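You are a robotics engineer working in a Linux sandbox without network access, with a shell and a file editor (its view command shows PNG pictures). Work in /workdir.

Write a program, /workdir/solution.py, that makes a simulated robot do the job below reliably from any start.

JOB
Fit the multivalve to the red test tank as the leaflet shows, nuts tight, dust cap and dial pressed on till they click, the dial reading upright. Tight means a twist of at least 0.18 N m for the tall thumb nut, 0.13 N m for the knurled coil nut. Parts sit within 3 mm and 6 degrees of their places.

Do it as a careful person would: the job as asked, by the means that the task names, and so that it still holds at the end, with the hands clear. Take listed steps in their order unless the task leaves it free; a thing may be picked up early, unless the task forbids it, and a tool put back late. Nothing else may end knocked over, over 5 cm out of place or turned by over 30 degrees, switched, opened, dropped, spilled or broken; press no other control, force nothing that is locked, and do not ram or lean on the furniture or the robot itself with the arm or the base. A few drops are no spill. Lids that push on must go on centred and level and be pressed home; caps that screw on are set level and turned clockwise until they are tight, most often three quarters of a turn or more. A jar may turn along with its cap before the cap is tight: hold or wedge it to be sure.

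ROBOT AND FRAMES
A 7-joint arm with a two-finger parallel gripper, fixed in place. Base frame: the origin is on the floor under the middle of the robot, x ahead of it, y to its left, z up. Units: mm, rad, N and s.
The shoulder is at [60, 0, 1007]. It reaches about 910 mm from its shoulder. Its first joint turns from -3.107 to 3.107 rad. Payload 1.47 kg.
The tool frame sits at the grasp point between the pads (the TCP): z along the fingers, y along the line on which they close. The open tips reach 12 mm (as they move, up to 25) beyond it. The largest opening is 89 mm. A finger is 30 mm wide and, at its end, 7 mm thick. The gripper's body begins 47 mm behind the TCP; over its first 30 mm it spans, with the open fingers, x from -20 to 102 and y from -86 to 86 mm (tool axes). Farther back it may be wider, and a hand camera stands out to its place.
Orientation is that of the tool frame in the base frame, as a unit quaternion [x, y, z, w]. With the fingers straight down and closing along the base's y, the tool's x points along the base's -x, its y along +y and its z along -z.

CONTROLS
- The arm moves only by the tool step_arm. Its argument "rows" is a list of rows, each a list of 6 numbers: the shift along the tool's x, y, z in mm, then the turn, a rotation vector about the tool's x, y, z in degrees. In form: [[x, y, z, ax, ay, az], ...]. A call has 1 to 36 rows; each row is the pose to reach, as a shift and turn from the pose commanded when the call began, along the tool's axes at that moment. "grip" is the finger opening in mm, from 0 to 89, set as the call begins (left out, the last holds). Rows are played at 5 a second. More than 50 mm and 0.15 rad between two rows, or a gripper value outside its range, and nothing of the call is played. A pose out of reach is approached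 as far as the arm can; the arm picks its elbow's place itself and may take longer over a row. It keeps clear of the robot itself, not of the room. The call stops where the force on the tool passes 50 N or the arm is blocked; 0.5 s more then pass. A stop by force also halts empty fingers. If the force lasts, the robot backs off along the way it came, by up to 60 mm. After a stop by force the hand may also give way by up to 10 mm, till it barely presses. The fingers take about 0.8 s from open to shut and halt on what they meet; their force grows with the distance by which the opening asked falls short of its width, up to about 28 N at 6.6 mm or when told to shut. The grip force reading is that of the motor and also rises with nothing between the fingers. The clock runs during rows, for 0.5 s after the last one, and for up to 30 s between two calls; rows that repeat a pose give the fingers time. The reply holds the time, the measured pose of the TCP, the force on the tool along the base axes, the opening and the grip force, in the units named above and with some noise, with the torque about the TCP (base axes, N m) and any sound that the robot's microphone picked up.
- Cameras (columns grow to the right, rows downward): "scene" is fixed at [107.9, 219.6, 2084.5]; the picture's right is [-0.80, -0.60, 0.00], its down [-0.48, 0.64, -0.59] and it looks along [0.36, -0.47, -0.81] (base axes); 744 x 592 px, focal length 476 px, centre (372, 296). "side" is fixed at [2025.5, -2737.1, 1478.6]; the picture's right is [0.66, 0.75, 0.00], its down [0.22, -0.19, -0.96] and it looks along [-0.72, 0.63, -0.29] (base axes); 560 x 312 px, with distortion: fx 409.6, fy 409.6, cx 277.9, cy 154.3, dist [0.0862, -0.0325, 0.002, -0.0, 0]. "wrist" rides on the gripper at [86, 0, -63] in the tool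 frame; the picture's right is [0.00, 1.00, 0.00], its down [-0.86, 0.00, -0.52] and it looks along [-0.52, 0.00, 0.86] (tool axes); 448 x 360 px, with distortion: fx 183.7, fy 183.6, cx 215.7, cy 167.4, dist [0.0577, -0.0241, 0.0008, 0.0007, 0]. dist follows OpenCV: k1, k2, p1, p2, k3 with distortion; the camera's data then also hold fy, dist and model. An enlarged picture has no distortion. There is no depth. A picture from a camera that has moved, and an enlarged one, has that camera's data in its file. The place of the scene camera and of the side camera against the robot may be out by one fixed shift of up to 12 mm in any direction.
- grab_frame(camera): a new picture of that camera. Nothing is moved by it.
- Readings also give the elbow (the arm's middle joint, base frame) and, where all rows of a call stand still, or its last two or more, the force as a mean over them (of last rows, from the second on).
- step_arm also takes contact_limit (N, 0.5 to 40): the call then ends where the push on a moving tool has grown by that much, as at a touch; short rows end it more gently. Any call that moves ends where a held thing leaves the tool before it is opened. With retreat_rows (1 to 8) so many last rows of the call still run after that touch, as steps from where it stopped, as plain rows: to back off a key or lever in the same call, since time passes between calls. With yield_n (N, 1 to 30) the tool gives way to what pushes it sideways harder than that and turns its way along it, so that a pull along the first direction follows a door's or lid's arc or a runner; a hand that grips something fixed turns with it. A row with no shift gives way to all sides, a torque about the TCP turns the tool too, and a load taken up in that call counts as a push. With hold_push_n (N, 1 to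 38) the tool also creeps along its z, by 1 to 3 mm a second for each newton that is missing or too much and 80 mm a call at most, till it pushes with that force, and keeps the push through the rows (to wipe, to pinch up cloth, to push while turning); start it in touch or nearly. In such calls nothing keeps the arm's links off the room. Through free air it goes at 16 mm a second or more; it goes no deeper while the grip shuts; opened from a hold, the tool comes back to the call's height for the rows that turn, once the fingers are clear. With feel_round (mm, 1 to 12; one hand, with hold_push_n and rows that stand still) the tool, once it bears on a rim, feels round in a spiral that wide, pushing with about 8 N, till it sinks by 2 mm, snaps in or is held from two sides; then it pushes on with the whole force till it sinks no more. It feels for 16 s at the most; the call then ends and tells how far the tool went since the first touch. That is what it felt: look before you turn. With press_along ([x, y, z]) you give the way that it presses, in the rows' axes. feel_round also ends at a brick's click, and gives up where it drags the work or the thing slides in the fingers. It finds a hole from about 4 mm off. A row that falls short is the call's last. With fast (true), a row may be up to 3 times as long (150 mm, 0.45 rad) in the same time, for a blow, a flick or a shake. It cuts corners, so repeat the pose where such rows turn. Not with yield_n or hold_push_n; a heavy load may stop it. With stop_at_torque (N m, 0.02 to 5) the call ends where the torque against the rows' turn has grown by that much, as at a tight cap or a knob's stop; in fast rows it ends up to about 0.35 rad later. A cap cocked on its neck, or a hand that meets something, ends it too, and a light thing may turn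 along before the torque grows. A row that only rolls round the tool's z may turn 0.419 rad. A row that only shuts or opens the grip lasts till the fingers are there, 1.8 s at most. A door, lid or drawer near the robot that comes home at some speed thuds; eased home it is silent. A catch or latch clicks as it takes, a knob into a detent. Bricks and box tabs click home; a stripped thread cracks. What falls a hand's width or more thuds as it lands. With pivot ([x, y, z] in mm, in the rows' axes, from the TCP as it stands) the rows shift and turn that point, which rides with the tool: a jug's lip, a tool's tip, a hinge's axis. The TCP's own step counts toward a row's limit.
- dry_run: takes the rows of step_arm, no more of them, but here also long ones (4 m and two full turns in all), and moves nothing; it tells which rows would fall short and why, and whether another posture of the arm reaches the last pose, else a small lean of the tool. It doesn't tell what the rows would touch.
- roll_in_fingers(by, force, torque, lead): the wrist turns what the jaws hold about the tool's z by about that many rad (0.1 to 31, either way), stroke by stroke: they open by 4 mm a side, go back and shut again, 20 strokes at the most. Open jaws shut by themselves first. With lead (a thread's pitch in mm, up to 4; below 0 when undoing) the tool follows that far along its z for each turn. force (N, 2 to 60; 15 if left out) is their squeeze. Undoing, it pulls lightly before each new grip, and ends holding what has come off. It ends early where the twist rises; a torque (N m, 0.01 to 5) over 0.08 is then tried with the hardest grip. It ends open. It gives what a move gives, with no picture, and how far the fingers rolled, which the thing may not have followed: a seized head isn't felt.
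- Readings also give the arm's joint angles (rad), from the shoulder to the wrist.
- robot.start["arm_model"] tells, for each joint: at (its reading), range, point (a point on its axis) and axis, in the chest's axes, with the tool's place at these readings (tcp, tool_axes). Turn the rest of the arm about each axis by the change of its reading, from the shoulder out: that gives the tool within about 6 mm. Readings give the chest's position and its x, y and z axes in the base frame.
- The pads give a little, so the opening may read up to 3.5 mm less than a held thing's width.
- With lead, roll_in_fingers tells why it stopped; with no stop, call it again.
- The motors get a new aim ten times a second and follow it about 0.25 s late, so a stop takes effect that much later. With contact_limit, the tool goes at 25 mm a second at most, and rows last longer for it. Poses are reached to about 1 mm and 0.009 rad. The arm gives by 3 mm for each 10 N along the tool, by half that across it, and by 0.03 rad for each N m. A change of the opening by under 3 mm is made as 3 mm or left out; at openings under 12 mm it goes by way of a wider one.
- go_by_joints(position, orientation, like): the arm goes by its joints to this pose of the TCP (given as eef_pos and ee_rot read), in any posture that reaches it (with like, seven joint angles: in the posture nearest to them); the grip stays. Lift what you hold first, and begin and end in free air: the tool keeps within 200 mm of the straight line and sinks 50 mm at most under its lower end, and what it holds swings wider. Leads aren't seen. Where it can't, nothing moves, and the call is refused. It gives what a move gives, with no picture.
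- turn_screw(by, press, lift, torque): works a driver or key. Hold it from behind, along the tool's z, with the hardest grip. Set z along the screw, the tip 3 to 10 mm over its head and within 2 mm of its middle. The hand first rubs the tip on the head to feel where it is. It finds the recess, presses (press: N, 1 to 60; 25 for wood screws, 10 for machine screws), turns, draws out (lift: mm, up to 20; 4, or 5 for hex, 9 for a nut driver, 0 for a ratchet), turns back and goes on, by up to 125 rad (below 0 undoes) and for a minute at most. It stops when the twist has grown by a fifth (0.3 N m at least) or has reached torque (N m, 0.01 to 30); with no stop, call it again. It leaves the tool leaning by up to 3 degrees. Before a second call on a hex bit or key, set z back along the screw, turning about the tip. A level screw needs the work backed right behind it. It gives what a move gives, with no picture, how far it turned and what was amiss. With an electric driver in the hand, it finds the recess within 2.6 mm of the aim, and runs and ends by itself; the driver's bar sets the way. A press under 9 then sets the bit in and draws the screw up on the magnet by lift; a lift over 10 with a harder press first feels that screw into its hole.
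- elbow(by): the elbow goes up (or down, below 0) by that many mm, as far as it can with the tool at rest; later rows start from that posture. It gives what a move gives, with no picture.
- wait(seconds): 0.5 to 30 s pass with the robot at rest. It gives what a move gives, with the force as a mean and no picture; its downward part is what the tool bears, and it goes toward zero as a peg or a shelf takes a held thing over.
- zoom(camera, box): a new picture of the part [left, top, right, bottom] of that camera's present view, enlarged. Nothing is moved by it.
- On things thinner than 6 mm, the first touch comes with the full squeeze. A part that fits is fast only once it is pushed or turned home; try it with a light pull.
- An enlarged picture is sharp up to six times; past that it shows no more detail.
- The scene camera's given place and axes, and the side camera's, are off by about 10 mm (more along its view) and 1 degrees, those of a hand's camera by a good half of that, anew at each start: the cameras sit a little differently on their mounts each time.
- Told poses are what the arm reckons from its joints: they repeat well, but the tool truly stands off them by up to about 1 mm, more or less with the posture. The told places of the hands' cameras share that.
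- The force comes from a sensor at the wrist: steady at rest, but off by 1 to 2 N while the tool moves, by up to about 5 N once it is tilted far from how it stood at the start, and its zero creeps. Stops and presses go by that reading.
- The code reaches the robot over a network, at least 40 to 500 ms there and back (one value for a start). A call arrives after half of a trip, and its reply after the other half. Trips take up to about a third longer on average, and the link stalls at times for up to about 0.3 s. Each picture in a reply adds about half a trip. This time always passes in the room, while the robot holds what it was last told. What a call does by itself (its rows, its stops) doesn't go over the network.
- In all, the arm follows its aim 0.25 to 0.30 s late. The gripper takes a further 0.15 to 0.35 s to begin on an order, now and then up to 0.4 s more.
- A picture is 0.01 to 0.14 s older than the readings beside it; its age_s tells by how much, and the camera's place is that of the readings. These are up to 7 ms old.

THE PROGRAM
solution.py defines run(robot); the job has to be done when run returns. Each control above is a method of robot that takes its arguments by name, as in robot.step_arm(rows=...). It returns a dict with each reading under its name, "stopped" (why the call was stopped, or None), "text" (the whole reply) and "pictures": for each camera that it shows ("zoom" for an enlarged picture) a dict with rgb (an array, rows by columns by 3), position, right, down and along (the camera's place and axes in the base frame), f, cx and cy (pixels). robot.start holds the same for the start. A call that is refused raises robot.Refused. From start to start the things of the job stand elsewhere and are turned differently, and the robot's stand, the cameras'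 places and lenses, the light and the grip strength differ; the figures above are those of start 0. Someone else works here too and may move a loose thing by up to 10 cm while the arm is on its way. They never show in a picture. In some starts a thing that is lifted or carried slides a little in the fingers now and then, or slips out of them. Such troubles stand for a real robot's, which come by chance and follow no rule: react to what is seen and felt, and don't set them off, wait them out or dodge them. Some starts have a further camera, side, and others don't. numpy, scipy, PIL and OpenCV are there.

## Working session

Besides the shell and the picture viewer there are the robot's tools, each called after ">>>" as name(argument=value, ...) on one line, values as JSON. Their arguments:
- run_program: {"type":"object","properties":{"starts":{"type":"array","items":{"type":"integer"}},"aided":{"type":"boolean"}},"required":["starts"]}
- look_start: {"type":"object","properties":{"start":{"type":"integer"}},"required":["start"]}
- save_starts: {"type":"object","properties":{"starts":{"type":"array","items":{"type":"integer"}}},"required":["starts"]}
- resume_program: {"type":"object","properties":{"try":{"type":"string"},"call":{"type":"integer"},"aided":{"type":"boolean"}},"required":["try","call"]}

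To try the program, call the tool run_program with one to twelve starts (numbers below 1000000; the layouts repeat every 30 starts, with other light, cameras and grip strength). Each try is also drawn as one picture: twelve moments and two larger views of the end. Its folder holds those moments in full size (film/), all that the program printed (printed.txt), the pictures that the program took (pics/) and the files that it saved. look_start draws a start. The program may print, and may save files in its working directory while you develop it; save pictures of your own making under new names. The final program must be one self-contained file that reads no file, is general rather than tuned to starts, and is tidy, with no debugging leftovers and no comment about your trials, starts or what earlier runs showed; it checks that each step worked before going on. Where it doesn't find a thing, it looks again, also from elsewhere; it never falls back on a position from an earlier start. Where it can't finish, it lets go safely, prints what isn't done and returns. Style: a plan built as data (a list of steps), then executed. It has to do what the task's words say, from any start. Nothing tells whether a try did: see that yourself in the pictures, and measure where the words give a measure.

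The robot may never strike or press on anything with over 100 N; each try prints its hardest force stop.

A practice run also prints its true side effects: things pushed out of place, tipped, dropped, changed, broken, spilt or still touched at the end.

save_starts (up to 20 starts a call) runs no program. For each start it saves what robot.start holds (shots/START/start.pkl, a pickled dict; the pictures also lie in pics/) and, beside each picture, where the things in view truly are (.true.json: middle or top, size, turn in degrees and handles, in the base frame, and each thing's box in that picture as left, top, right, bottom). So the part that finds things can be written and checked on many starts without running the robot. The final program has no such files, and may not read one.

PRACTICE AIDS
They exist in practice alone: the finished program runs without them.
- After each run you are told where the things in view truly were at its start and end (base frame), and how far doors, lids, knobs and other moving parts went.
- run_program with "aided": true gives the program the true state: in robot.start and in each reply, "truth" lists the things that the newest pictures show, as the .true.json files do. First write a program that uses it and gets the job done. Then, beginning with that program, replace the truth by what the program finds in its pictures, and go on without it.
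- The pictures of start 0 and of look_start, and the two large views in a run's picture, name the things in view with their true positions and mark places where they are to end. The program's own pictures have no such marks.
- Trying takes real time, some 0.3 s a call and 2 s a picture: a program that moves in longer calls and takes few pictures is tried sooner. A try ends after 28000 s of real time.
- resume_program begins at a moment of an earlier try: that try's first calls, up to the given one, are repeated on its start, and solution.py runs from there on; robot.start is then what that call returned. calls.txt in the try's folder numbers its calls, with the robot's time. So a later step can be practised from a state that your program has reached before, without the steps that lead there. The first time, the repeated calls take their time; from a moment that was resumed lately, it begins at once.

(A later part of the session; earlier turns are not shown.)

```bash
cd /workdir && cat src/30_picture.py src/40_arm.py
```

```text
# ---------------------------------------------------------------- pictures and edge fitting

class Picture:
    """One camera picture. mount is the camera's error of place, shared by all of its pictures."""

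    def __init__(self, data, mount=None, tool=None, opening=None):
        self.rgb = np.asarray(data["rgb"])
        self.smooth = cv2.GaussianBlur(self.rgb.astype(np.float32), (0, 0), 0.8)
        self.focal = np.array([data["f"], data.get("fy", data["f"])], float)
        self.centre = np.array([data["cx"], data["cy"]], float)
        self.dist = np.array(data.get("dist", np.zeros(5)), float)
        self.told = shift(data["position"])
        axes = np.c_[data["right"], data["down"], data["along"]]
        self.told[:3, :3] = Rotation.from_matrix(axes).as_matrix()
        self.mount = np.zeros(6) if mount is None else mount
        self.tool, self.opening = tool, opening
        self.slopes = {}

    @property
    def pose(self):
        return nudged(self.told, self.mount)

    @property
    def eye(self):
        return place(self.pose)

    def project(self, points, pose=None):
        """Pixel places of points; those far outside the view land far outside the picture."""
        local = apply(inverse(self.pose if pose is None else pose), points)
        flat = local[..., :2] / np.maximum(local[..., 2:], 1e-3)
        if self.dist.any():
            k1, k2, p1, p2, _ = self.dist
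            x, y = flat[..., 0], flat[..., 1]
            r2 = np.minimum(x * x + y * y, 3.0)
            gain = 1 + k1 * r2 + k2 * r2 * r2
            bent = np.stack([x * gain + 2 * p1 * x * y + p2 * (r2 + 2 * x * x),
                             y * gain + p1 * (r2 + 2 * y * y) + 2 * p2 * x * y], -1)
            flat = np.where(r2[..., None] < 3.0, bent, flat * 10)
        return np.clip(flat * self.focal + self.centre - 0.5, -3e4, 3e4)

    def rays(self, pixels):
        flat = (np.asarray(pixels, float).reshape(-1, 2) + 0.5 - self.centre) / self.focal
        if self.dist.any():
            flat = cv2.undistortPoints(flat[:, None], np.eye(3), self.dist)[:, 0]
        return unit(np.c_[flat, np.ones(len(flat))] @ self.pose[:3, :3].T)

    def on_level(self, pixels, height):
        rays = self.rays(pixels)
        return self.eye + rays * (height - self.eye[2]) / np.minimum(rays[:, 2:], -1e-3)

    def scale_at(self, point):
        """Pixels for each mm at that point."""
        return self.focal[0] / max((point - self.eye) @ axis(self.pose), 20.0)

    def shows(self, pixels, border=2):
        height, width = self.rgb.shape[:2]
        return ((pixels[..., 0] > border) & (pixels[..., 0] < width - 1 - border)
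                & (pixels[..., 1] > border) & (pixels[..., 1] < height - 1 - border))

    def slope_field(self, blur):
        """Products of the colour slopes (uu, uv, vv) after a blur of that many pixels."""
        blur = round(max(blur, 0.7) * 2) / 2
        if blur not in self.slopes:
            image = cv2.GaussianBlur(np.sqrt(self.rgb.astype(np.float32) + 8) * 22, (0, 0), blur)
            du, dv = (cv2.Sobel(image, -1, *order) * (blur / 8) for order in ((1, 0), (0, 1)))
            self.slopes[blur] = np.dstack([(a * b).mean(2) for a, b in ((du, du), (du, dv), (dv, dv))])
        return self.slopes[blur]

    def hides(self, points, others=(), grow=0.4):
        """Which points lie behind the hand, taken larger by grow, or behind other things."""
        hidden = np.zeros(len(points), bool)
        eye = self.eye
        if self.tool is not None:
            hidden |= hidden_by(hand_in_view(round(self.opening, 1)), self.tool, eye, points, grow)
        for shape, pose in others:
            hidden |= hidden_by(shape, pose, eye, points, -0.3)
        return hidden


def sample(image, pixels):
    """Values of an image at an array of pixel places."""
    flat = pixels.reshape(-1, 2).astype(np.float32)
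    padded = np.resize(flat, (-(-len(flat) // 1024), 1024, 2))
    values = cv2.remap(image, padded, None, cv2.INTER_LINEAR, borderMode=cv2.BORDER_REPLICATE)
    return values.reshape(-1, *image.shape[2:])[:len(flat)].reshape(pixels.shape[:-1] + image.shape[2:])


def visible_edges(picture, shape, pose, others, spacing):
    """Edge points of a shape that the picture shows: own places, pixels and pixel normals."""
    eye = apply(inverse(pose), picture.eye)
    edges = np.vstack([piece for solid in shape for piece in solid.outline(eye, spacing)])
    edges = edges[~hidden_by(shape, np.eye(4), eye, edges[:, :3], -0.05)]
    points = apply(pose, edges[:, :3])
    pixels = picture.project(points)
    keep = picture.shows(pixels) & ~picture.hides(points, others)
    edges, pixels = edges[keep], pixels[keep]
    along = unit(picture.project(apply(pose, edges[:, :3] + 0.05 * edges[:, 3:])) - pixels)
    return edges[:, :3], pixels, along[:, ::-1] * (1, -1)


def nearest_edges(picture, pixels, normals, reach):
    """Offset along each normal to a strong edge within reach pixels, and the edge's strength."""
    span = int(np.ceil(reach)) + 2
    steps = np.arange(-span, span + 1)
    line = pixels[:, None] + normals[:, None] * steps[None, :, None]
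    along = (normals[:, ::-1] * (1, -1))[:, None]
    profile = np.mean([sample(picture.smooth, line + along * k) for k in (-3, -1.5, 0, 1.5, 3)], axis=0)
    profile = np.sqrt(profile + 8) * 22
    slope = np.linalg.norm(profile[:, 2:] - profile[:, :-2], axis=2) / 3.5
    middle, before, after = slope[:, 1:-1], slope[:, :-2], slope[:, 2:]
    peak = (middle >= before) & (middle > after)
    worth = peak * middle / (middle + 10) * np.exp(-(steps[2:-2] / (reach + 0.5)) ** 2)
    index = np.arange(len(pixels)), worth.argmax(1)
    bend = np.minimum(before[index] + after[index] - 2 * middle[index], -1e-6)
    offset = steps[2:-2][index[1]] + np.clip(0.5 * (before[index] - after[index]) / bend, -1, 1)
    return offset, middle[index] * peak[index]


def grid(step, *reaches):
    """Shifts on a regular grid, up to the given reach along each axis."""
    return np.array(choices(*[np.arange(-(reach // step), reach // step + 1) * step for reach in reaches])).T


def edge_scores(pictures, shape, pose, shifts, step, others=()):
    """How well the shape's edges meet those of the pictures, for each shift of the pose."""
    total, count = np.zeros(len(shifts)), 0
    spacing = float(np.clip(np.ptp(hull_of(shape), axis=0).max() / 14, 1.8, 16.0))
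    for picture in pictures:
        points, _, normals = visible_edges(picture, shape, pose, others, spacing)
        if len(points):
            pixels = picture.project(apply(pose, points) + shifts[:, None])
            field = sample(picture.slope_field(0.6 * step * picture.scale_at(place(pose))), pixels)
            u, v = normals.T
            across = np.maximum(field[..., 0] * u * u + 2 * field[..., 1] * u * v + field[..., 2] * v * v, 0)
            along = np.sqrt(np.maximum(field[..., 0] + field[..., 2] - across, 0))
            across = np.sqrt(across)
            total += (np.maximum(across - along, 0) / (across + 5) * picture.shows(pixels)).sum(1)
            count += len(points)
    return total / (count + 10)


def search(pictures, shape, poses, shifts, step, others=(), keep=1):
    """The best of the poses, each at its best shift, as (score, pose) pairs."""
    found = []
    for pose in poses:
        scores = edge_scores(pictures, shape, pose, shifts, step, others)
        found.append((float(scores.max()), shift(shifts[scores.argmax()]) @ pose))
    return sorted(found, key=lambda pair: -pair[0])[:keep]


@dataclass
class Fit:
    """A fitted pose, the mean support of its edges (0 to 1) and the count of edge points in view."""
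    pose: np.ndarray
    quality: float
    count: int

    @property
    def evidence(self):
        return (self.quality - 0.27) * self.count


def refine(pictures, shape, prior, slack, others=(), reaches=(3, 2, 1.2, 0.8, 0.6), axes=None):
    """Fits a shape's edges to pictures.

    slack holds the expected error of the prior pose along and about its own axes, or along and
    about those of the frame given as axes; a zero keeps that value fixed.
    """
    slack = np.asarray(slack, float)
    frame = prior if axes is None else axes
    inside = inverse(frame) @ prior
    change = np.zeros(6)
    spacing = float(np.clip(np.ptp(hull_of(shape), axis=0).max() / 40, 1.0, 2.0))

    def moved(values):
        return nudged(frame, values) @ inside

    def errors(values):
        return np.concatenate([match.errors(moved(values)) for match in matches])

    for reach in reaches:
        matches = [match_edges(picture, shape, moved(change), others, spacing, reach) for picture in pictures]
        weights = np.concatenate([match.weights for match in matches])
        if len(weights) < 12:
            return Fit(moved(change), 0.0, len(weights))
        change = robust_step(errors, change, np.flatnonzero(slack), slack, weights, reach)
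    matches = [match_edges(picture, shape, moved(change), others, spacing, 0.6) for picture in pictures]
    support = np.concatenate([match.support for match in matches])
    return Fit(moved(change), float(support.mean()) if len(support) else 0.0, len(support))


def locate(picture, shape, pose, shifts, slack, others=(), starts=5, axes=None):
    """Fits a shape near a pose, starting anew from each of the most promising shifts."""
    scores = edge_scores([picture], shape, pose, shifts, 0.75, others)
    fits = []
    while len(fits) < starts and scores.max() > 0:
        best = shift(shifts[scores.argmax()])
        scores[length(shifts - place(best)) < 1.4] = 0
        fits.append(refine([picture], shape, best @ pose, slack, others, (1.0, 0.7, 0.6),
                           None if axes is None else best @ axes))
    return max(fits, key=lambda fit: fit.evidence, default=Fit(pose, 0.0, 0))


@dataclass
class Match:
    """Edge points of a shape, paired with the edges found beside them in a picture."""
    picture: Picture
    points: np.ndarray
    found: np.ndarray
    normals: np.ndarray
    weights: np.ndarray
    support: np.ndarray
    scale: float

    def errors(self, pose, camera=None):
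        pixels = self.picture.project(apply(pose, self.points), camera)
        return ((pixels - self.found) * self.normals).sum(1) / self.scale


def match_edges(picture, shape, pose, others, spacing, reach):
    points, pixels, normals = visible_edges(picture, shape, pose, others, spacing)
    if not len(points):
        return Match(picture, points, pixels, normals, np.zeros(0), np.zeros(0), 1.0)
    scale = picture.scale_at(apply(pose, points.mean(0)))
    offset, strength = nearest_edges(picture, pixels, normals, max(reach * scale, 1.5))
    weights = strength ** 2 / (strength ** 2 + 2.3 ** 2)
    support = weights * np.exp(-0.5 * (offset / max(0.4 * scale, 0.8)) ** 2)
    return Match(picture, points, pixels + normals * offset[:, None], normals, weights, support, scale)


def robust_step(errors, values, free, slack, weights, reach):
    """Reweighted least squares on errors (mm), with a pull of each value towards zero."""
    residual = errors(values)
    nudges = np.minimum(slack[free], 1.0) * 1e-3
    slopes = np.array([(errors(values + np.eye(len(values))[i] * step) - residual) / step
                       for i, step in zip(free, nudges)]).T
    step = np.zeros(len(free))
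    for width in reach * np.array([1.0, 0.6, 0.4, 0.3, 0.3]):
        left = residual + slopes @ step
        trust = weights / (1 + (left / width) ** 2) ** 2 / max(0.8, reach) ** 2
        normal = slopes.T @ (slopes * trust[:, None]) + np.diag(slack[free] ** -2.0)
        step = -np.linalg.solve(normal, slopes.T @ (trust * residual) + values[free] / slack[free] ** 2)
    values = values.copy()
    values[free] += step
    return values


# ---------------------------------------------------------------- the arm

EASY_STRETCH = 628.0
FULL_STRETCH = 641.0


class Setback(Exception):
    """A step did not go as planned and has to be tried anew."""


class Dropped(Setback):
    """The held part has left the fingers."""


class Missing(Setback):
    """A part is nowhere to be seen."""


@dataclass
class Posture:
    """How the arm stands, elbow up, for a tool pose or a stack of them (approximate)."""
    wrist: np.ndarray
    forearm: np.ndarray
    stretch: np.ndarray
    twist: np.ndarray
    bend: np.ndarray
    roll: np.ndarray

    @property
    def crook(self):
        """The wrist's bend in the arm's own plane; near zero the wrist would flip over."""
        return np.minimum(self.bend, self.bend * np.cos(self.twist))

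    @property
    def strain(self):
        """A cost that grows towards the joints' limits and is infinite beyond them."""
        twist = self.twist * np.minimum(np.abs(self.bend) / 0.5, 1)
        possible = ((self.stretch < FULL_STRETCH) & (self.stretch > 190) & (self.roll < 2.75)
                    & (self.crook > -0.25) & (self.bend < 2.3) & (twist < 1.35))
        cost = ((np.maximum(self.stretch - 620, 0) / 14) ** 2 + (np.maximum(260 - self.stretch, 0) / 50) ** 2
                + (self.roll / 2.3) ** 4 + twist ** 2 + (np.maximum(0.5 - self.crook, 0) / 0.2) ** 2)
        return np.where(possible, cost, np.inf)


class Arm:
    """Moves the tool to poses in the base frame and keeps the latest readings."""

    def __init__(self, robot):
        self.robot = robot
        self.sounds = []
        self.aim_known = True
        self._take(robot.start)
        self.aim = self.pose
        model = robot.start["arm_model"]
        joints = np.array(model["point"])
        self.shoulder = np.array(robot.start["chest position"]) + joints[0]
        self.upper_arm = length(joints[3] - joints[1])
        self.forearm = length(joints[5] - joints[3])
        hand_axis = np.array(model["axis"][6])
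        hand = np.array(model["tcp"]) - joints[5]
        self.hand_length = hand @ hand_axis
        self.hand_offset = length(hand - hand_axis * self.hand_length)

    def _take(self, reply):
        self.reply = reply
        self.pose = shift(reply["eef_pos"])
        self.pose[:3, :3] = Rotation.from_quat(reply["ee_rot"]).as_matrix()
        self.opening = reply["opening"]
        self.force = np.array(reply.get("mean force", reply["contact_force"]), float)
        self.torque = np.array(reply["ft_torque"], float)
        self.sounds += [line for line in reply["text"].splitlines() if line.startswith("heard")]

    def heard(self, *sounds):
        return any(sound in line for line in self.sounds for sound in sounds)

    def call(self, control, **arguments):
        """Runs a control that steers by itself; the aim is then where the tool stands."""
        self._take(getattr(self.robot, control)(**arguments))
        self.aim, self.aim_known = self.pose, False
        return self.reply["stopped"] or ""

    def rows(self, poses):
        """The poses as rows; a turn that grows beyond half a turn goes on the same way round."""
        steps = gap(self.aim, np.array(poses))
        for last, step in zip(steps[:-1, 3:], steps[1:, 3:]):
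            other = step - 2 * np.pi * unit(step)
            if length(other - last) < length(step - last):
                step[:] = other
        return np.round(np.c_[steps[:, :3], steps[:, 3:] / DEG], 3).tolist()

    def step(self, poses, loaded=False, **options):
        """One step_arm call through the poses; returns why it stopped, if it did."""
        self._take(self.robot.step_arm(rows=self.rows(poses), **options))
        stop, miss = self.reply["stopped"] or "", gap(poses[-1], self.pose)
        if stop or "measured one" in self.reply["text"] or (length(miss[:3]) > 8 and not loaded):
            self.aim = self.pose
        elif loaded:
            self.aim = poses[-1]
        else:
            free = length(gap(self.aim, poses[-1])[:3]) > 8
            self.aim = nudged(poses[-1], miss if free and not self.aim_known else 0.2 * miss)
            self.aim_known |= free
        if "left the tool" in stop:
            raise Dropped("the part slipped out of the fingers")
        return stop

    def grip(self, opening):
        self.step([self.aim] * 2, grip=float(np.clip(opening, 0, 89)))

    def follow(self, poses, stride=45.0, **options):
        """Plays poses in as many rows and calls as they need; returns why it stopped, if it did."""
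        rows, last = [], self.aim
        for pose in poses:
            step = gap(last, pose)
            count = int(max(length(step[:3]) / stride, length(step[3:]) / 0.14)) + 1
            rows += [nudged(last, step * (k + 1) / count) for k in range(count)]
            last = pose
        while rows:
            too_far = length(gap(self.aim, np.array(rows[:35]))[:, 3:]) > 2.8
            count = too_far.argmax() + 1 if too_far.any() else len(too_far)
            part, rows = rows[:count], rows[count:]
            stop = self.step(part if rows else part + part[-1:], **options)
            if stop or length(place(self.pose) - place(part[-1])) > 8:
                return stop or "it fell short"
        return ""

    def go(self, poses, **options):
        stop = self.follow(poses, **options)
        if stop:
            raise Setback(f"the arm did not get through: {stop}")

    def trim(self, pose):
        """Takes up what the tool falls short of a pose."""
        for _ in range(3):
            miss = gap(self.pose, pose)
            if length(miss[:3]) < 0.4 and length(miss[3:]) < 0.4 * DEG:
                return
            self.step([nudged(self.aim, miss)] * 2)

    def lower(self, end, limit, slow=6.0):
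        """Moves straight to a pose, gently over the last mm; tells whether a touch ended it."""
        way = place(self.aim) - place(end)
        backs = np.linspace(min(slow, length(way)), 0, int(slow / 1.5) + 1)
        return bool(self.follow(shift(np.outer(backs, unit(way))) @ end, 5.0, contact_limit=limit))

    def push(self, force, zero):
        """Bears straight down with a force, and gives way to what pushes the tool aside."""
        load = self.force - zero
        outward = unit((place(self.pose) - self.shoulder) * (1, 1, 0))
        step = (load - force * Z) * (0.15, 0.15, 0.33) - 0.1 * (force - load[2]) * outward
        self.step([shift(step) @ self.aim] * 3, loaded=True)

    def reaches(self, poses):
        """Asks the robot whether it could go through the poses from where it stands."""
        picks = np.unique(np.linspace(0, len(poses) - 1, 30).round().astype(int))
        try:
            return "every row is in reach" in self.robot.dry_run(rows=self.rows([poses[k] for k in picks]))["text"]
        except self.robot.Refused:
            return True

    def bearing(self, point):
        return heading(point - self.shoulder)

    def polar(self, pose):
        """A pose as bearing, radius and height from the shoulder, then the tool's lean (2) and yaw."""
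        bearing = self.bearing(place(pose))
        local = turn(Z, -bearing) @ shift(-self.shoulder) @ pose
        lean = turn_between(-Z, axis(local))
        return np.r_[bearing, local[0, 3], local[2, 3], lean[:2], yaw_of(turn(-lean) @ local)]

    def from_polar(self, values):
        bearing, radius, height, lean_x, lean_y, yaw = np.transpose(values)
        return (shift(self.shoulder) @ turn(Z, bearing) @ shift(radius, 0, height)
                @ turn(np.stack([lean_x, lean_y, 0 * yaw], -1)) @ pointing_down(yaw))

    def line(self, start, end, stride=45.0):
        """Poses from start to end that swing round the shoulder and keep the wrist off its stop."""
        first, last, step = self.polar(start), self.polar(end), gap(start, end)
        if start is self.aim:
            first[5] += 2 * np.pi * np.round((-self.reply["joint angles"][6] - first[5]) / (2 * np.pi))
        if length(step[3:]) < 0.1:
            last[5] = first[5] + wrap(last[5] - first[5])
        change = last - first
        count = int(max(1.1 * length(step[:3]) / stride, (length(change[3:5]) + abs(change[5] + change[0])) / 0.13)) + 1
        return self.from_polar(first + np.outer(np.arange(1, count + 1) / count, change))

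    @property
    def awry(self):
        """Whether the elbow has wandered aside or the wrist has flipped over."""
        joints = self.reply["joint angles"]
        return abs(joints[2]) > 0.75 or joints[5] < 0 or abs(joints[6]) > 2.9

    def home(self):
        """A pose high over the bench, on the arm's present bearing."""
        return self.from_polar((self.bearing(place(self.pose)), 480.0, 100.0, 0.0, -20 * DEG, 0.0))

    def straighten(self):
        """Goes home by the joints into the plain posture, elbow up. The hand has to be high already."""
        home = self.home()
        self.call("go_by_joints", position=place(home).tolist(),
                  orientation=Rotation.from_matrix(home[:3, :3]).as_quat().tolist(),
                  like=[float(self.bearing(place(home))), -0.25, 0.0, 2.0, 0.0, 1.0, 0.0])

    def leaning(self, poses, pivot, limit=EASY_STRETCH):
        """The poses, each leant outwards about a point of the tool as far as the reach needs."""
        pivots = (place(poses) + dot(poses[:, :3, :3], np.asarray(pivot)[..., None, :]))[:, None]
        sideways = unit(np.cross(pivots - self.shoulder, Z))
        options = swung(poses[:, None], sideways * np.arange(0, 50, 0.5)[:, None] * DEG, pivots)
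        fits = self.posture(options).stretch <= np.reshape(limit, (-1, 1)) + 0.01
        return options[np.arange(len(poses)), fits.argmax(1)]

    def posture(self, pose):
        z = axis(pose)
        level = unit((place(pose) - self.shoulder) * (1, 1, 0))
        outward = dot(turn(turn_between(-Z, z))[..., :3, :3], level[..., None, :])
        for _ in range(5):
            wrist = place(pose) - z * self.hand_length - outward * self.hand_offset
            stretch = length(wrist - self.shoulder)
            line = unit(wrist - self.shoulder)
            side = unit(np.cross(Z, line))
            cosine = (stretch ** 2 + self.forearm ** 2 - self.upper_arm ** 2) / (2 * stretch * self.forearm)
            droop = np.arccos(np.clip(cosine, -1, 1))[..., None] + 0.22
            forearm = line * np.cos(droop) + np.cross(side, line) * np.sin(droop)
            across = unit(forearm - z * dot(forearm, z)[..., None])
            outward = unit(outward + across * np.sign(dot(across, outward) + 1e-9)[..., None])
        return Posture(wrist, forearm, stretch, twist=between(np.cross(outward, z), side),
                       bend=np.arctan2(dot(forearm, outward), dot(forearm, z)),
                       roll=between(outward, pose[..., :3, 0]))
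```

```bash
cd /workdir && cat src/50_eye.py src/60_bench.py
```

```text
# ---------------------------------------------------------------- the wrist camera

class Eye:
    """Takes wrist pictures and knows where the camera truly sits on the hand."""

    def __init__(self, robot, arm):
        self.robot, self.arm = robot, arm
        self.mount = np.zeros(6)
        self.first = Picture(robot.start["pictures"]["wrist"], self.mount, arm.pose, arm.opening)
        self.on_hand = inverse(arm.pose) @ self.first.told

    def camera(self, tool):
        return nudged(tool @ self.on_hand, self.mount)

    def wide(self):
        data = self.robot.grab_frame(camera="wrist")["pictures"]["wrist"]
        return Picture(data, self.mount, self.arm.pose, self.arm.opening)

    def close(self, point, radius):
        """An enlarged picture of a ball round the point."""
        camera = self.camera(self.arm.pose)
        size = np.array(self.first.rgb.shape[1::-1], float)
        middle = self.first.project(point, camera)
        ball = self.first.project(point + radius * np.vstack([camera[:3, :2].T, -camera[:3, :2].T]), camera)
        half = size * min((np.abs(ball - middle).max(0) / size).max(), 0.5)
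        half = np.maximum(half, size / 12)
        middle = np.clip(middle, half, size - half)
        box = [int(round(value)) for value in (*(middle - half), *(middle + half))]
        data = self.robot.zoom(camera="wrist", box=box)["pictures"]["zoom"]
        return Picture(data, self.mount, self.arm.pose, self.arm.opening)

    def viewpoint(self, point, yaw, pitch, distance):
        """The tool pose that has the point in mid-picture, leaning as far as the reach needs.

        yaw counts from the arm's bearing; pitch turns the view towards straight down.
        """
        leans = np.arange(-45, 60, 3) * DEG
        tools = turn(Z, self.arm.bearing(point)) @ turn(Y, -leans) @ pointing_down(yaw) @ turn(Y, pitch)
        cameras = tools @ self.on_hand
        tools = put_at(tools, point - axis(cameras) * distance - place(cameras))
        posture = self.arm.posture(tools)
        cost = np.abs(leans) + 0.05 * np.minimum(posture.strain, 100) + 2 * (posture.stretch > EASY_STRETCH)
        return tools[cost.argmin()]

    def calibrate(self, views, shape, pose):
        """Solves for the camera's mount and the pose of a shape.

        A view holds a picture, the shape's pose fitted to that alone, and the arm's error of place there.
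        """
        slack = np.r_[6, 6, 6, 0.015, 0.015, 0.015, 20, 20, 20, 0, 0, 0.1, np.repeat([view[2] for view in views], 3)]
        values = np.r_[self.mount, np.zeros(len(slack) - 6)]
        matches = [match_edges(picture, shape, fit, (), 2.0, 0.8) for picture, fit, _ in views]

        def poses(trial):
            return shift(trial[12:].reshape(-1, 3)) @ nudged(pose, trial[6:12])

        def errors(trial):
            return np.concatenate([match.errors(seen, nudged(match.picture.told, trial[:6]))
                                   for match, seen in zip(matches, poses(trial))])

        for reach in (12, 6, 3, 1.5, 1.0, 0.8):
            if reach < 2:
                matches = [match_edges(view[0], shape, seen, (), 2.0, reach) for view, seen in zip(views, poses(values))]
            weights = np.concatenate([match.weights for match in matches]) * max(reach, 0.8) ** 2
            values = robust_step(errors, values, np.flatnonzero(slack), slack, weights, reach)
            self.mount[:] = values[:6]
        support = np.concatenate([match.support for match in matches])
        return Fit(nudged(pose, values[6:12]), float(support.mean()), len(support))


def red_discs(picture):
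    """Places of red discs that would be as wide as the tank, the largest in the picture first."""
    red, green, blue = picture.smooth.transpose(2, 0, 1)
    mask = ((red > 1.35 * green + 6) & (red > 1.35 * blue + 6) & (green < 1.35 * blue + 10)).astype(np.uint8)
    mask = cv2.morphologyEx(mask, cv2.MORPH_OPEN, np.ones((3, 3), np.uint8))
    places = []
    for contour in sorted(cv2.findContours(mask, cv2.RETR_EXTERNAL, cv2.CHAIN_APPROX_NONE)[0],
                          key=cv2.contourArea, reverse=True)[:5]:
        if cv2.contourArea(contour) < 400:
            break
        hull = cv2.convexHull(contour)[:, 0]
        if picture.rays(hull)[:, 2].max() > -0.25:
            continue
        flat = (picture.on_level(hull, picture.eye[2] - 100) - picture.eye)[:, :2]
        middle, sides, _ = cv2.minAreaRect(flat.astype(np.float32))
        if min(sides) > 0.6 * max(sides):
            scale = 2 * TANK_RADIUS / np.sqrt(sides[0] * sides[1])
            places.append(picture.eye + np.r_[middle, -100] * scale + Z * 22)
    return places


def fit_tank(picture, guess, yaws, reach):
    """The tank's pose in one picture, searched for near a guess."""
    ray = unit(guess - picture.eye)
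    steps = grid(2.5, reach, reach, 2.5 * (reach // 4))
    shifts = steps * (1, 1, 0) + steps[:, 2:] * 2.5 * ray
    [(_, pose)] = search([picture], TANK[:2] + TANK[6:], [shift(guess)], shifts, 2.5)
    pose = refine([picture], TANK[:2] + TANK[6:], pose, (8, 8, 12, 0, 0, 0), reaches=(3, 2, 1)).pose
    tries = search([picture], TANK, [pose @ turn(Z * yaw) for yaw in yaws], grid(1.5, 1.5, 1.5, 0), 1.5, keep=3)
    fits = [refine([picture], TANK, pose, (5, 5, 8, 0.02, 0.02, 0.05)) for _, pose in tries]
    return max(fits, key=lambda fit: fit.quality)


def tank_guesses(arm, eye):
    """Places where the tank may stand, from the first picture and then from a sweep."""
    yield from red_discs(eye.first)
    for bearing in (25, 65, -15, 105, -55, -95):
        arm.go(arm.line(arm.aim, arm.from_polar((bearing * DEG, 490.0, 100.0, 0.0, -40 * DEG, 0.0))))
        yield from red_discs(eye.wide())


def find_tank(arm, eye):
    """Finds the tank from above, then calibrates the camera on it; returns the tank's pose."""
    arm.straighten()
    safe = place(arm.pose)[2]
    for guess in tank_guesses(arm, eye):
        if not 250 < length(guess - arm.shoulder) < 900:
            continue
        view = eye.viewpoint(guess, 0, 31 * DEG, max(safe - guess[2] + 98, 300))
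        arm.go(arm.line(arm.aim, view))
        discs = [disc for disc in red_discs(eye.wide()) if length(disc - guess) < 200]
        if not discs:
            continue
        fit = fit_tank(eye.close(discs[0], 125), discs[0], np.arange(0, 360, 4) * DEG, 15)
        if fit.quality < 0.4:
            continue
        pose, views = shift(place(fit.pose)) @ turn(Z * yaw_of(fit.pose)), []
        tools = [eye.viewpoint(place(pose), 0, pitch * DEG, 230) for pitch in (28, -15)]
        tools += list(shift(place(pose) + 70 * Z) @ pointing_down(arm.bearing(place(pose)) + np.array([-2.1, 0, 2.1])))
        for tool, error in zip(tools, (0.3, 0.3, 0, 0, 0)):
            arm.go(arm.line(arm.aim, tool))
            picture = eye.close(place(pose), 85)
            yaws = [yaw_of(pose) + offset * DEG for offset in (-3, 0, 3, 177, 180, 183)]
            fit = fit_tank(picture, place(pose), yaws, 10)
            pose = shift(place(fit.pose)) @ turn(Z * yaw_of(fit.pose))
            views.append((picture, fit.pose, error))
        fit = eye.calibrate(views, TANK, pose)
        if fit.quality > 0.4:
            return fit.pose
    raise Setback("the tank was not found")


# ---------------------------------------------------------------- the bench and the ways over it

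WORK_AREA = ((-274, -224), (326, 330))


@dataclass(eq=False)
class Thing:
    """Something that the hand has to keep clear of. Loose parts also have a kind."""
    shape: tuple
    pose: np.ndarray
    kind: object = None

    @property
    def middle(self):
        return middle_of(self.shape, self.pose)


class Bench:
    """What is known to stand on the bench."""

    def __init__(self, arm, tank):
        self.arm, self.tank = arm, tank
        self.level = place(tank)[2] - TANK_HEIGHT
        self.things = [Thing(TANK, tank), Thing(NEXT_PLACE, tank)]

    def add(self, shape, pose, kind=None):
        self.things.append(Thing(shape, pose, kind))
        return self.things[-1]

    def parts(self, kinds=SMALL_KINDS):
        return [thing for thing in self.things if thing.kind in kinds]

    def solids(self, *without):
        return [(thing.shape, thing.pose) for thing in self.things if thing not in without]

    def margin(self, points):
        """How far inside the work area the points are."""
        flat = apply(inverse(self.tank), points)[..., :2]
        return np.minimum(flat - WORK_AREA[0], WORK_AREA[1] - flat).min(-1)

    def hazard(self, points):
        """How badly a part would fare in a fall.

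        It is worse from high up and near the bench's edge, and worst over the tank, which throws it outwards.
        """
        def near_edge(places):
            return np.exp(-np.maximum(self.margin(places), 0) / 60)

        outward = (points - place(self.tank)) * (1, 1, 0)
        thrown = (length(outward) < TANK_RADIUS + 15) * (3 + 12 * near_edge(place(self.tank) + 210 * unit(outward)))
        return 0.3 + np.maximum(points[..., 2] - self.level, 0) / 60 * (1 + 3 * near_edge(points)) + thrown

    def distance(self, points, solids, cap):
        """How far each point is from the solids; distances beyond the cap are not worked out."""
        result = np.full(len(points), float(cap))
        columns = np.ascontiguousarray(points.T, np.float32)
        least, most = columns.min(1, initial=np.inf), columns.max(1, initial=-np.inf)
        for shape, pose in solids:
            hull = apply(pose, hull_of(shape))
            low, high = hull.min(0) - cap, hull.max(0) + cap
            if (most > low).all() and (least < high).all():
                near = np.flatnonzero(((columns > low[:, None]) & (columns < high[:, None])).all(0))
                result[near] = np.minimum(result[near], distance_to(shape, pose, points[near]))
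        return result

    def clearance(self, tools, opening, solids, load=None, width=None):
        """For each tool pose, the least room between the solids and the hand with its load.

        The bench's top counts apart, as the second value: fingertips may come close to it.
        """
        if len(tools) > 500:
            return np.hstack([self.clearance(half, opening, solids, load, width) for half in np.array_split(tools, 2)])
        body = hand_points(round(opening), round(width or opening))
        if load is not None:
            body = np.vstack([body, np.c_[load, np.zeros(len(load))]])
        small, large = body[body[:, 3] < 20], body[body[:, 3] >= 20]
        posture = self.arm.posture(tools)
        limb = posture.wrist[:, None] - posture.forearm[:, None] * np.array([[0.0], [70.0], [140.0]])
        groups = ((apply(tools, small[:, :3]), small[:, 3], 20),
                  (np.concatenate([apply(tools, large[:, :3]), limb], 1), np.r_[large[:, 3], 55, 55, 55], 75))
        room, height = [], []
        for points, needs, cap in groups:
            distances = self.distance(points.reshape(-1, 3), solids, cap).reshape(points.shape[:2])
            room.append((distances - needs).min(1))
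            height.append((points[..., 2] - needs).min(1) - self.level)
        return np.min(room, 0), np.min(height, 0)

    def courses(self, first, last, loaded):
        """Ways between two points, the least hazardous first.

        Each has six corners: it goes up, across to a point between, to another height, on across and down.
        """
        lifts = np.array([0, 18, 32, 50, 70, 95, 120, 150, 190, 240])
        levels = np.unique(np.r_[first[2] + lifts, last[2] + lifts])
        levels = levels[levels >= max(first[2], last[2])]
        options = [(levels, levels, 0 * levels + 1, 0 * levels)]
        if loaded:
            options.append(choices(first[2] + lifts, last[2] + lifts, (0.35, 0.55, 0.75), (0, -60, 60, -120, 120)))
        before, after, share, aside = np.concatenate(options, 1)
        vias = first + np.outer(share, last - first) + np.outer(aside, unit(np.cross(last - first, Z)))
        corners = np.stack(np.broadcast_arrays(first, first, vias, vias, last, last), 1)
        corners[:, 1:5, 2] = np.c_[before, before, after, after]
        legs = np.diff(corners, axis=1)
        points = corners[:, :-1, None] + legs[:, :, None] * np.linspace(0.05, 0.95, 10)[:, None]
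        return corners[np.argsort((self.hazard(points).mean(2) * length(legs)).sum(1) + 10 * (share < 1))]

    def route(self, start, end, opening, solids, load=None):
        """Poses on a free way from start to end, or None."""
        arm = self.arm
        pivot = np.array([0, 0, tip_reach(opening)]) if load is None else load.mean(0)
        ends = np.array([start, end])
        room, height = self.clearance(ends, opening, solids, load)
        posture = arm.posture(ends)
        stretch = np.clip(posture.stretch, EASY_STRETCH, FULL_STRETCH)
        crook = 0.1 if posture.crook.min() > 0.2 else -1.0

        @lru_cache(maxsize=None)
        def leg(index, a, b):
            if index != 1 and np.allclose(a, b):
                return []
            side = {0: 0, 4: 1}.get(index)
            poses = arm.line(put_at(ends[int(index > 1)], a), put_at(ends[int(index > 0)], b), 20 if side is None else 12)
            poses = arm.leaning(poses, pivot, stretch.max() if side is None else stretch[side])
            near, low = self.clearance(poses, opening, solids, load)
            if side is None:
                free = near.min() > 11 and low.min() > 14
            else:
                free = near.min() > min(room[side] - 1, 5) and low.min() > min(height[side] - 1, 5)
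            return list(poses) if free and arm.posture(poses).crook.min() > crook else None

        for corners in self.courses(place(start), place(end), load is not None):
            legs = [(index, tuple(corners[index]), tuple(corners[index + 1])) for index in range(5)]
            if all(leg(*legs[index]) is not None for index in (0, 4, 3, 1, 2)):
                return [pose for ends_of_leg in legs for pose in leg(*ends_of_leg)][:-1] + [end]
        return None

    def travel(self, end, load=None):
        """Takes the hand to a pose; tells whether there was a way."""
        arm = self.arm
        if load is None and arm.awry and (way := self.route(arm.aim, arm.home(), arm.opening, self.solids())):
            arm.follow(way)
            if place(arm.pose)[2] > place(way[-1])[2] - 60:
                arm.straighten()
        way = self.route(arm.aim, end, arm.opening, self.solids(), load)
        if not way or not arm.reaches(way):
            return False
        arm.go(way)
        return True
```

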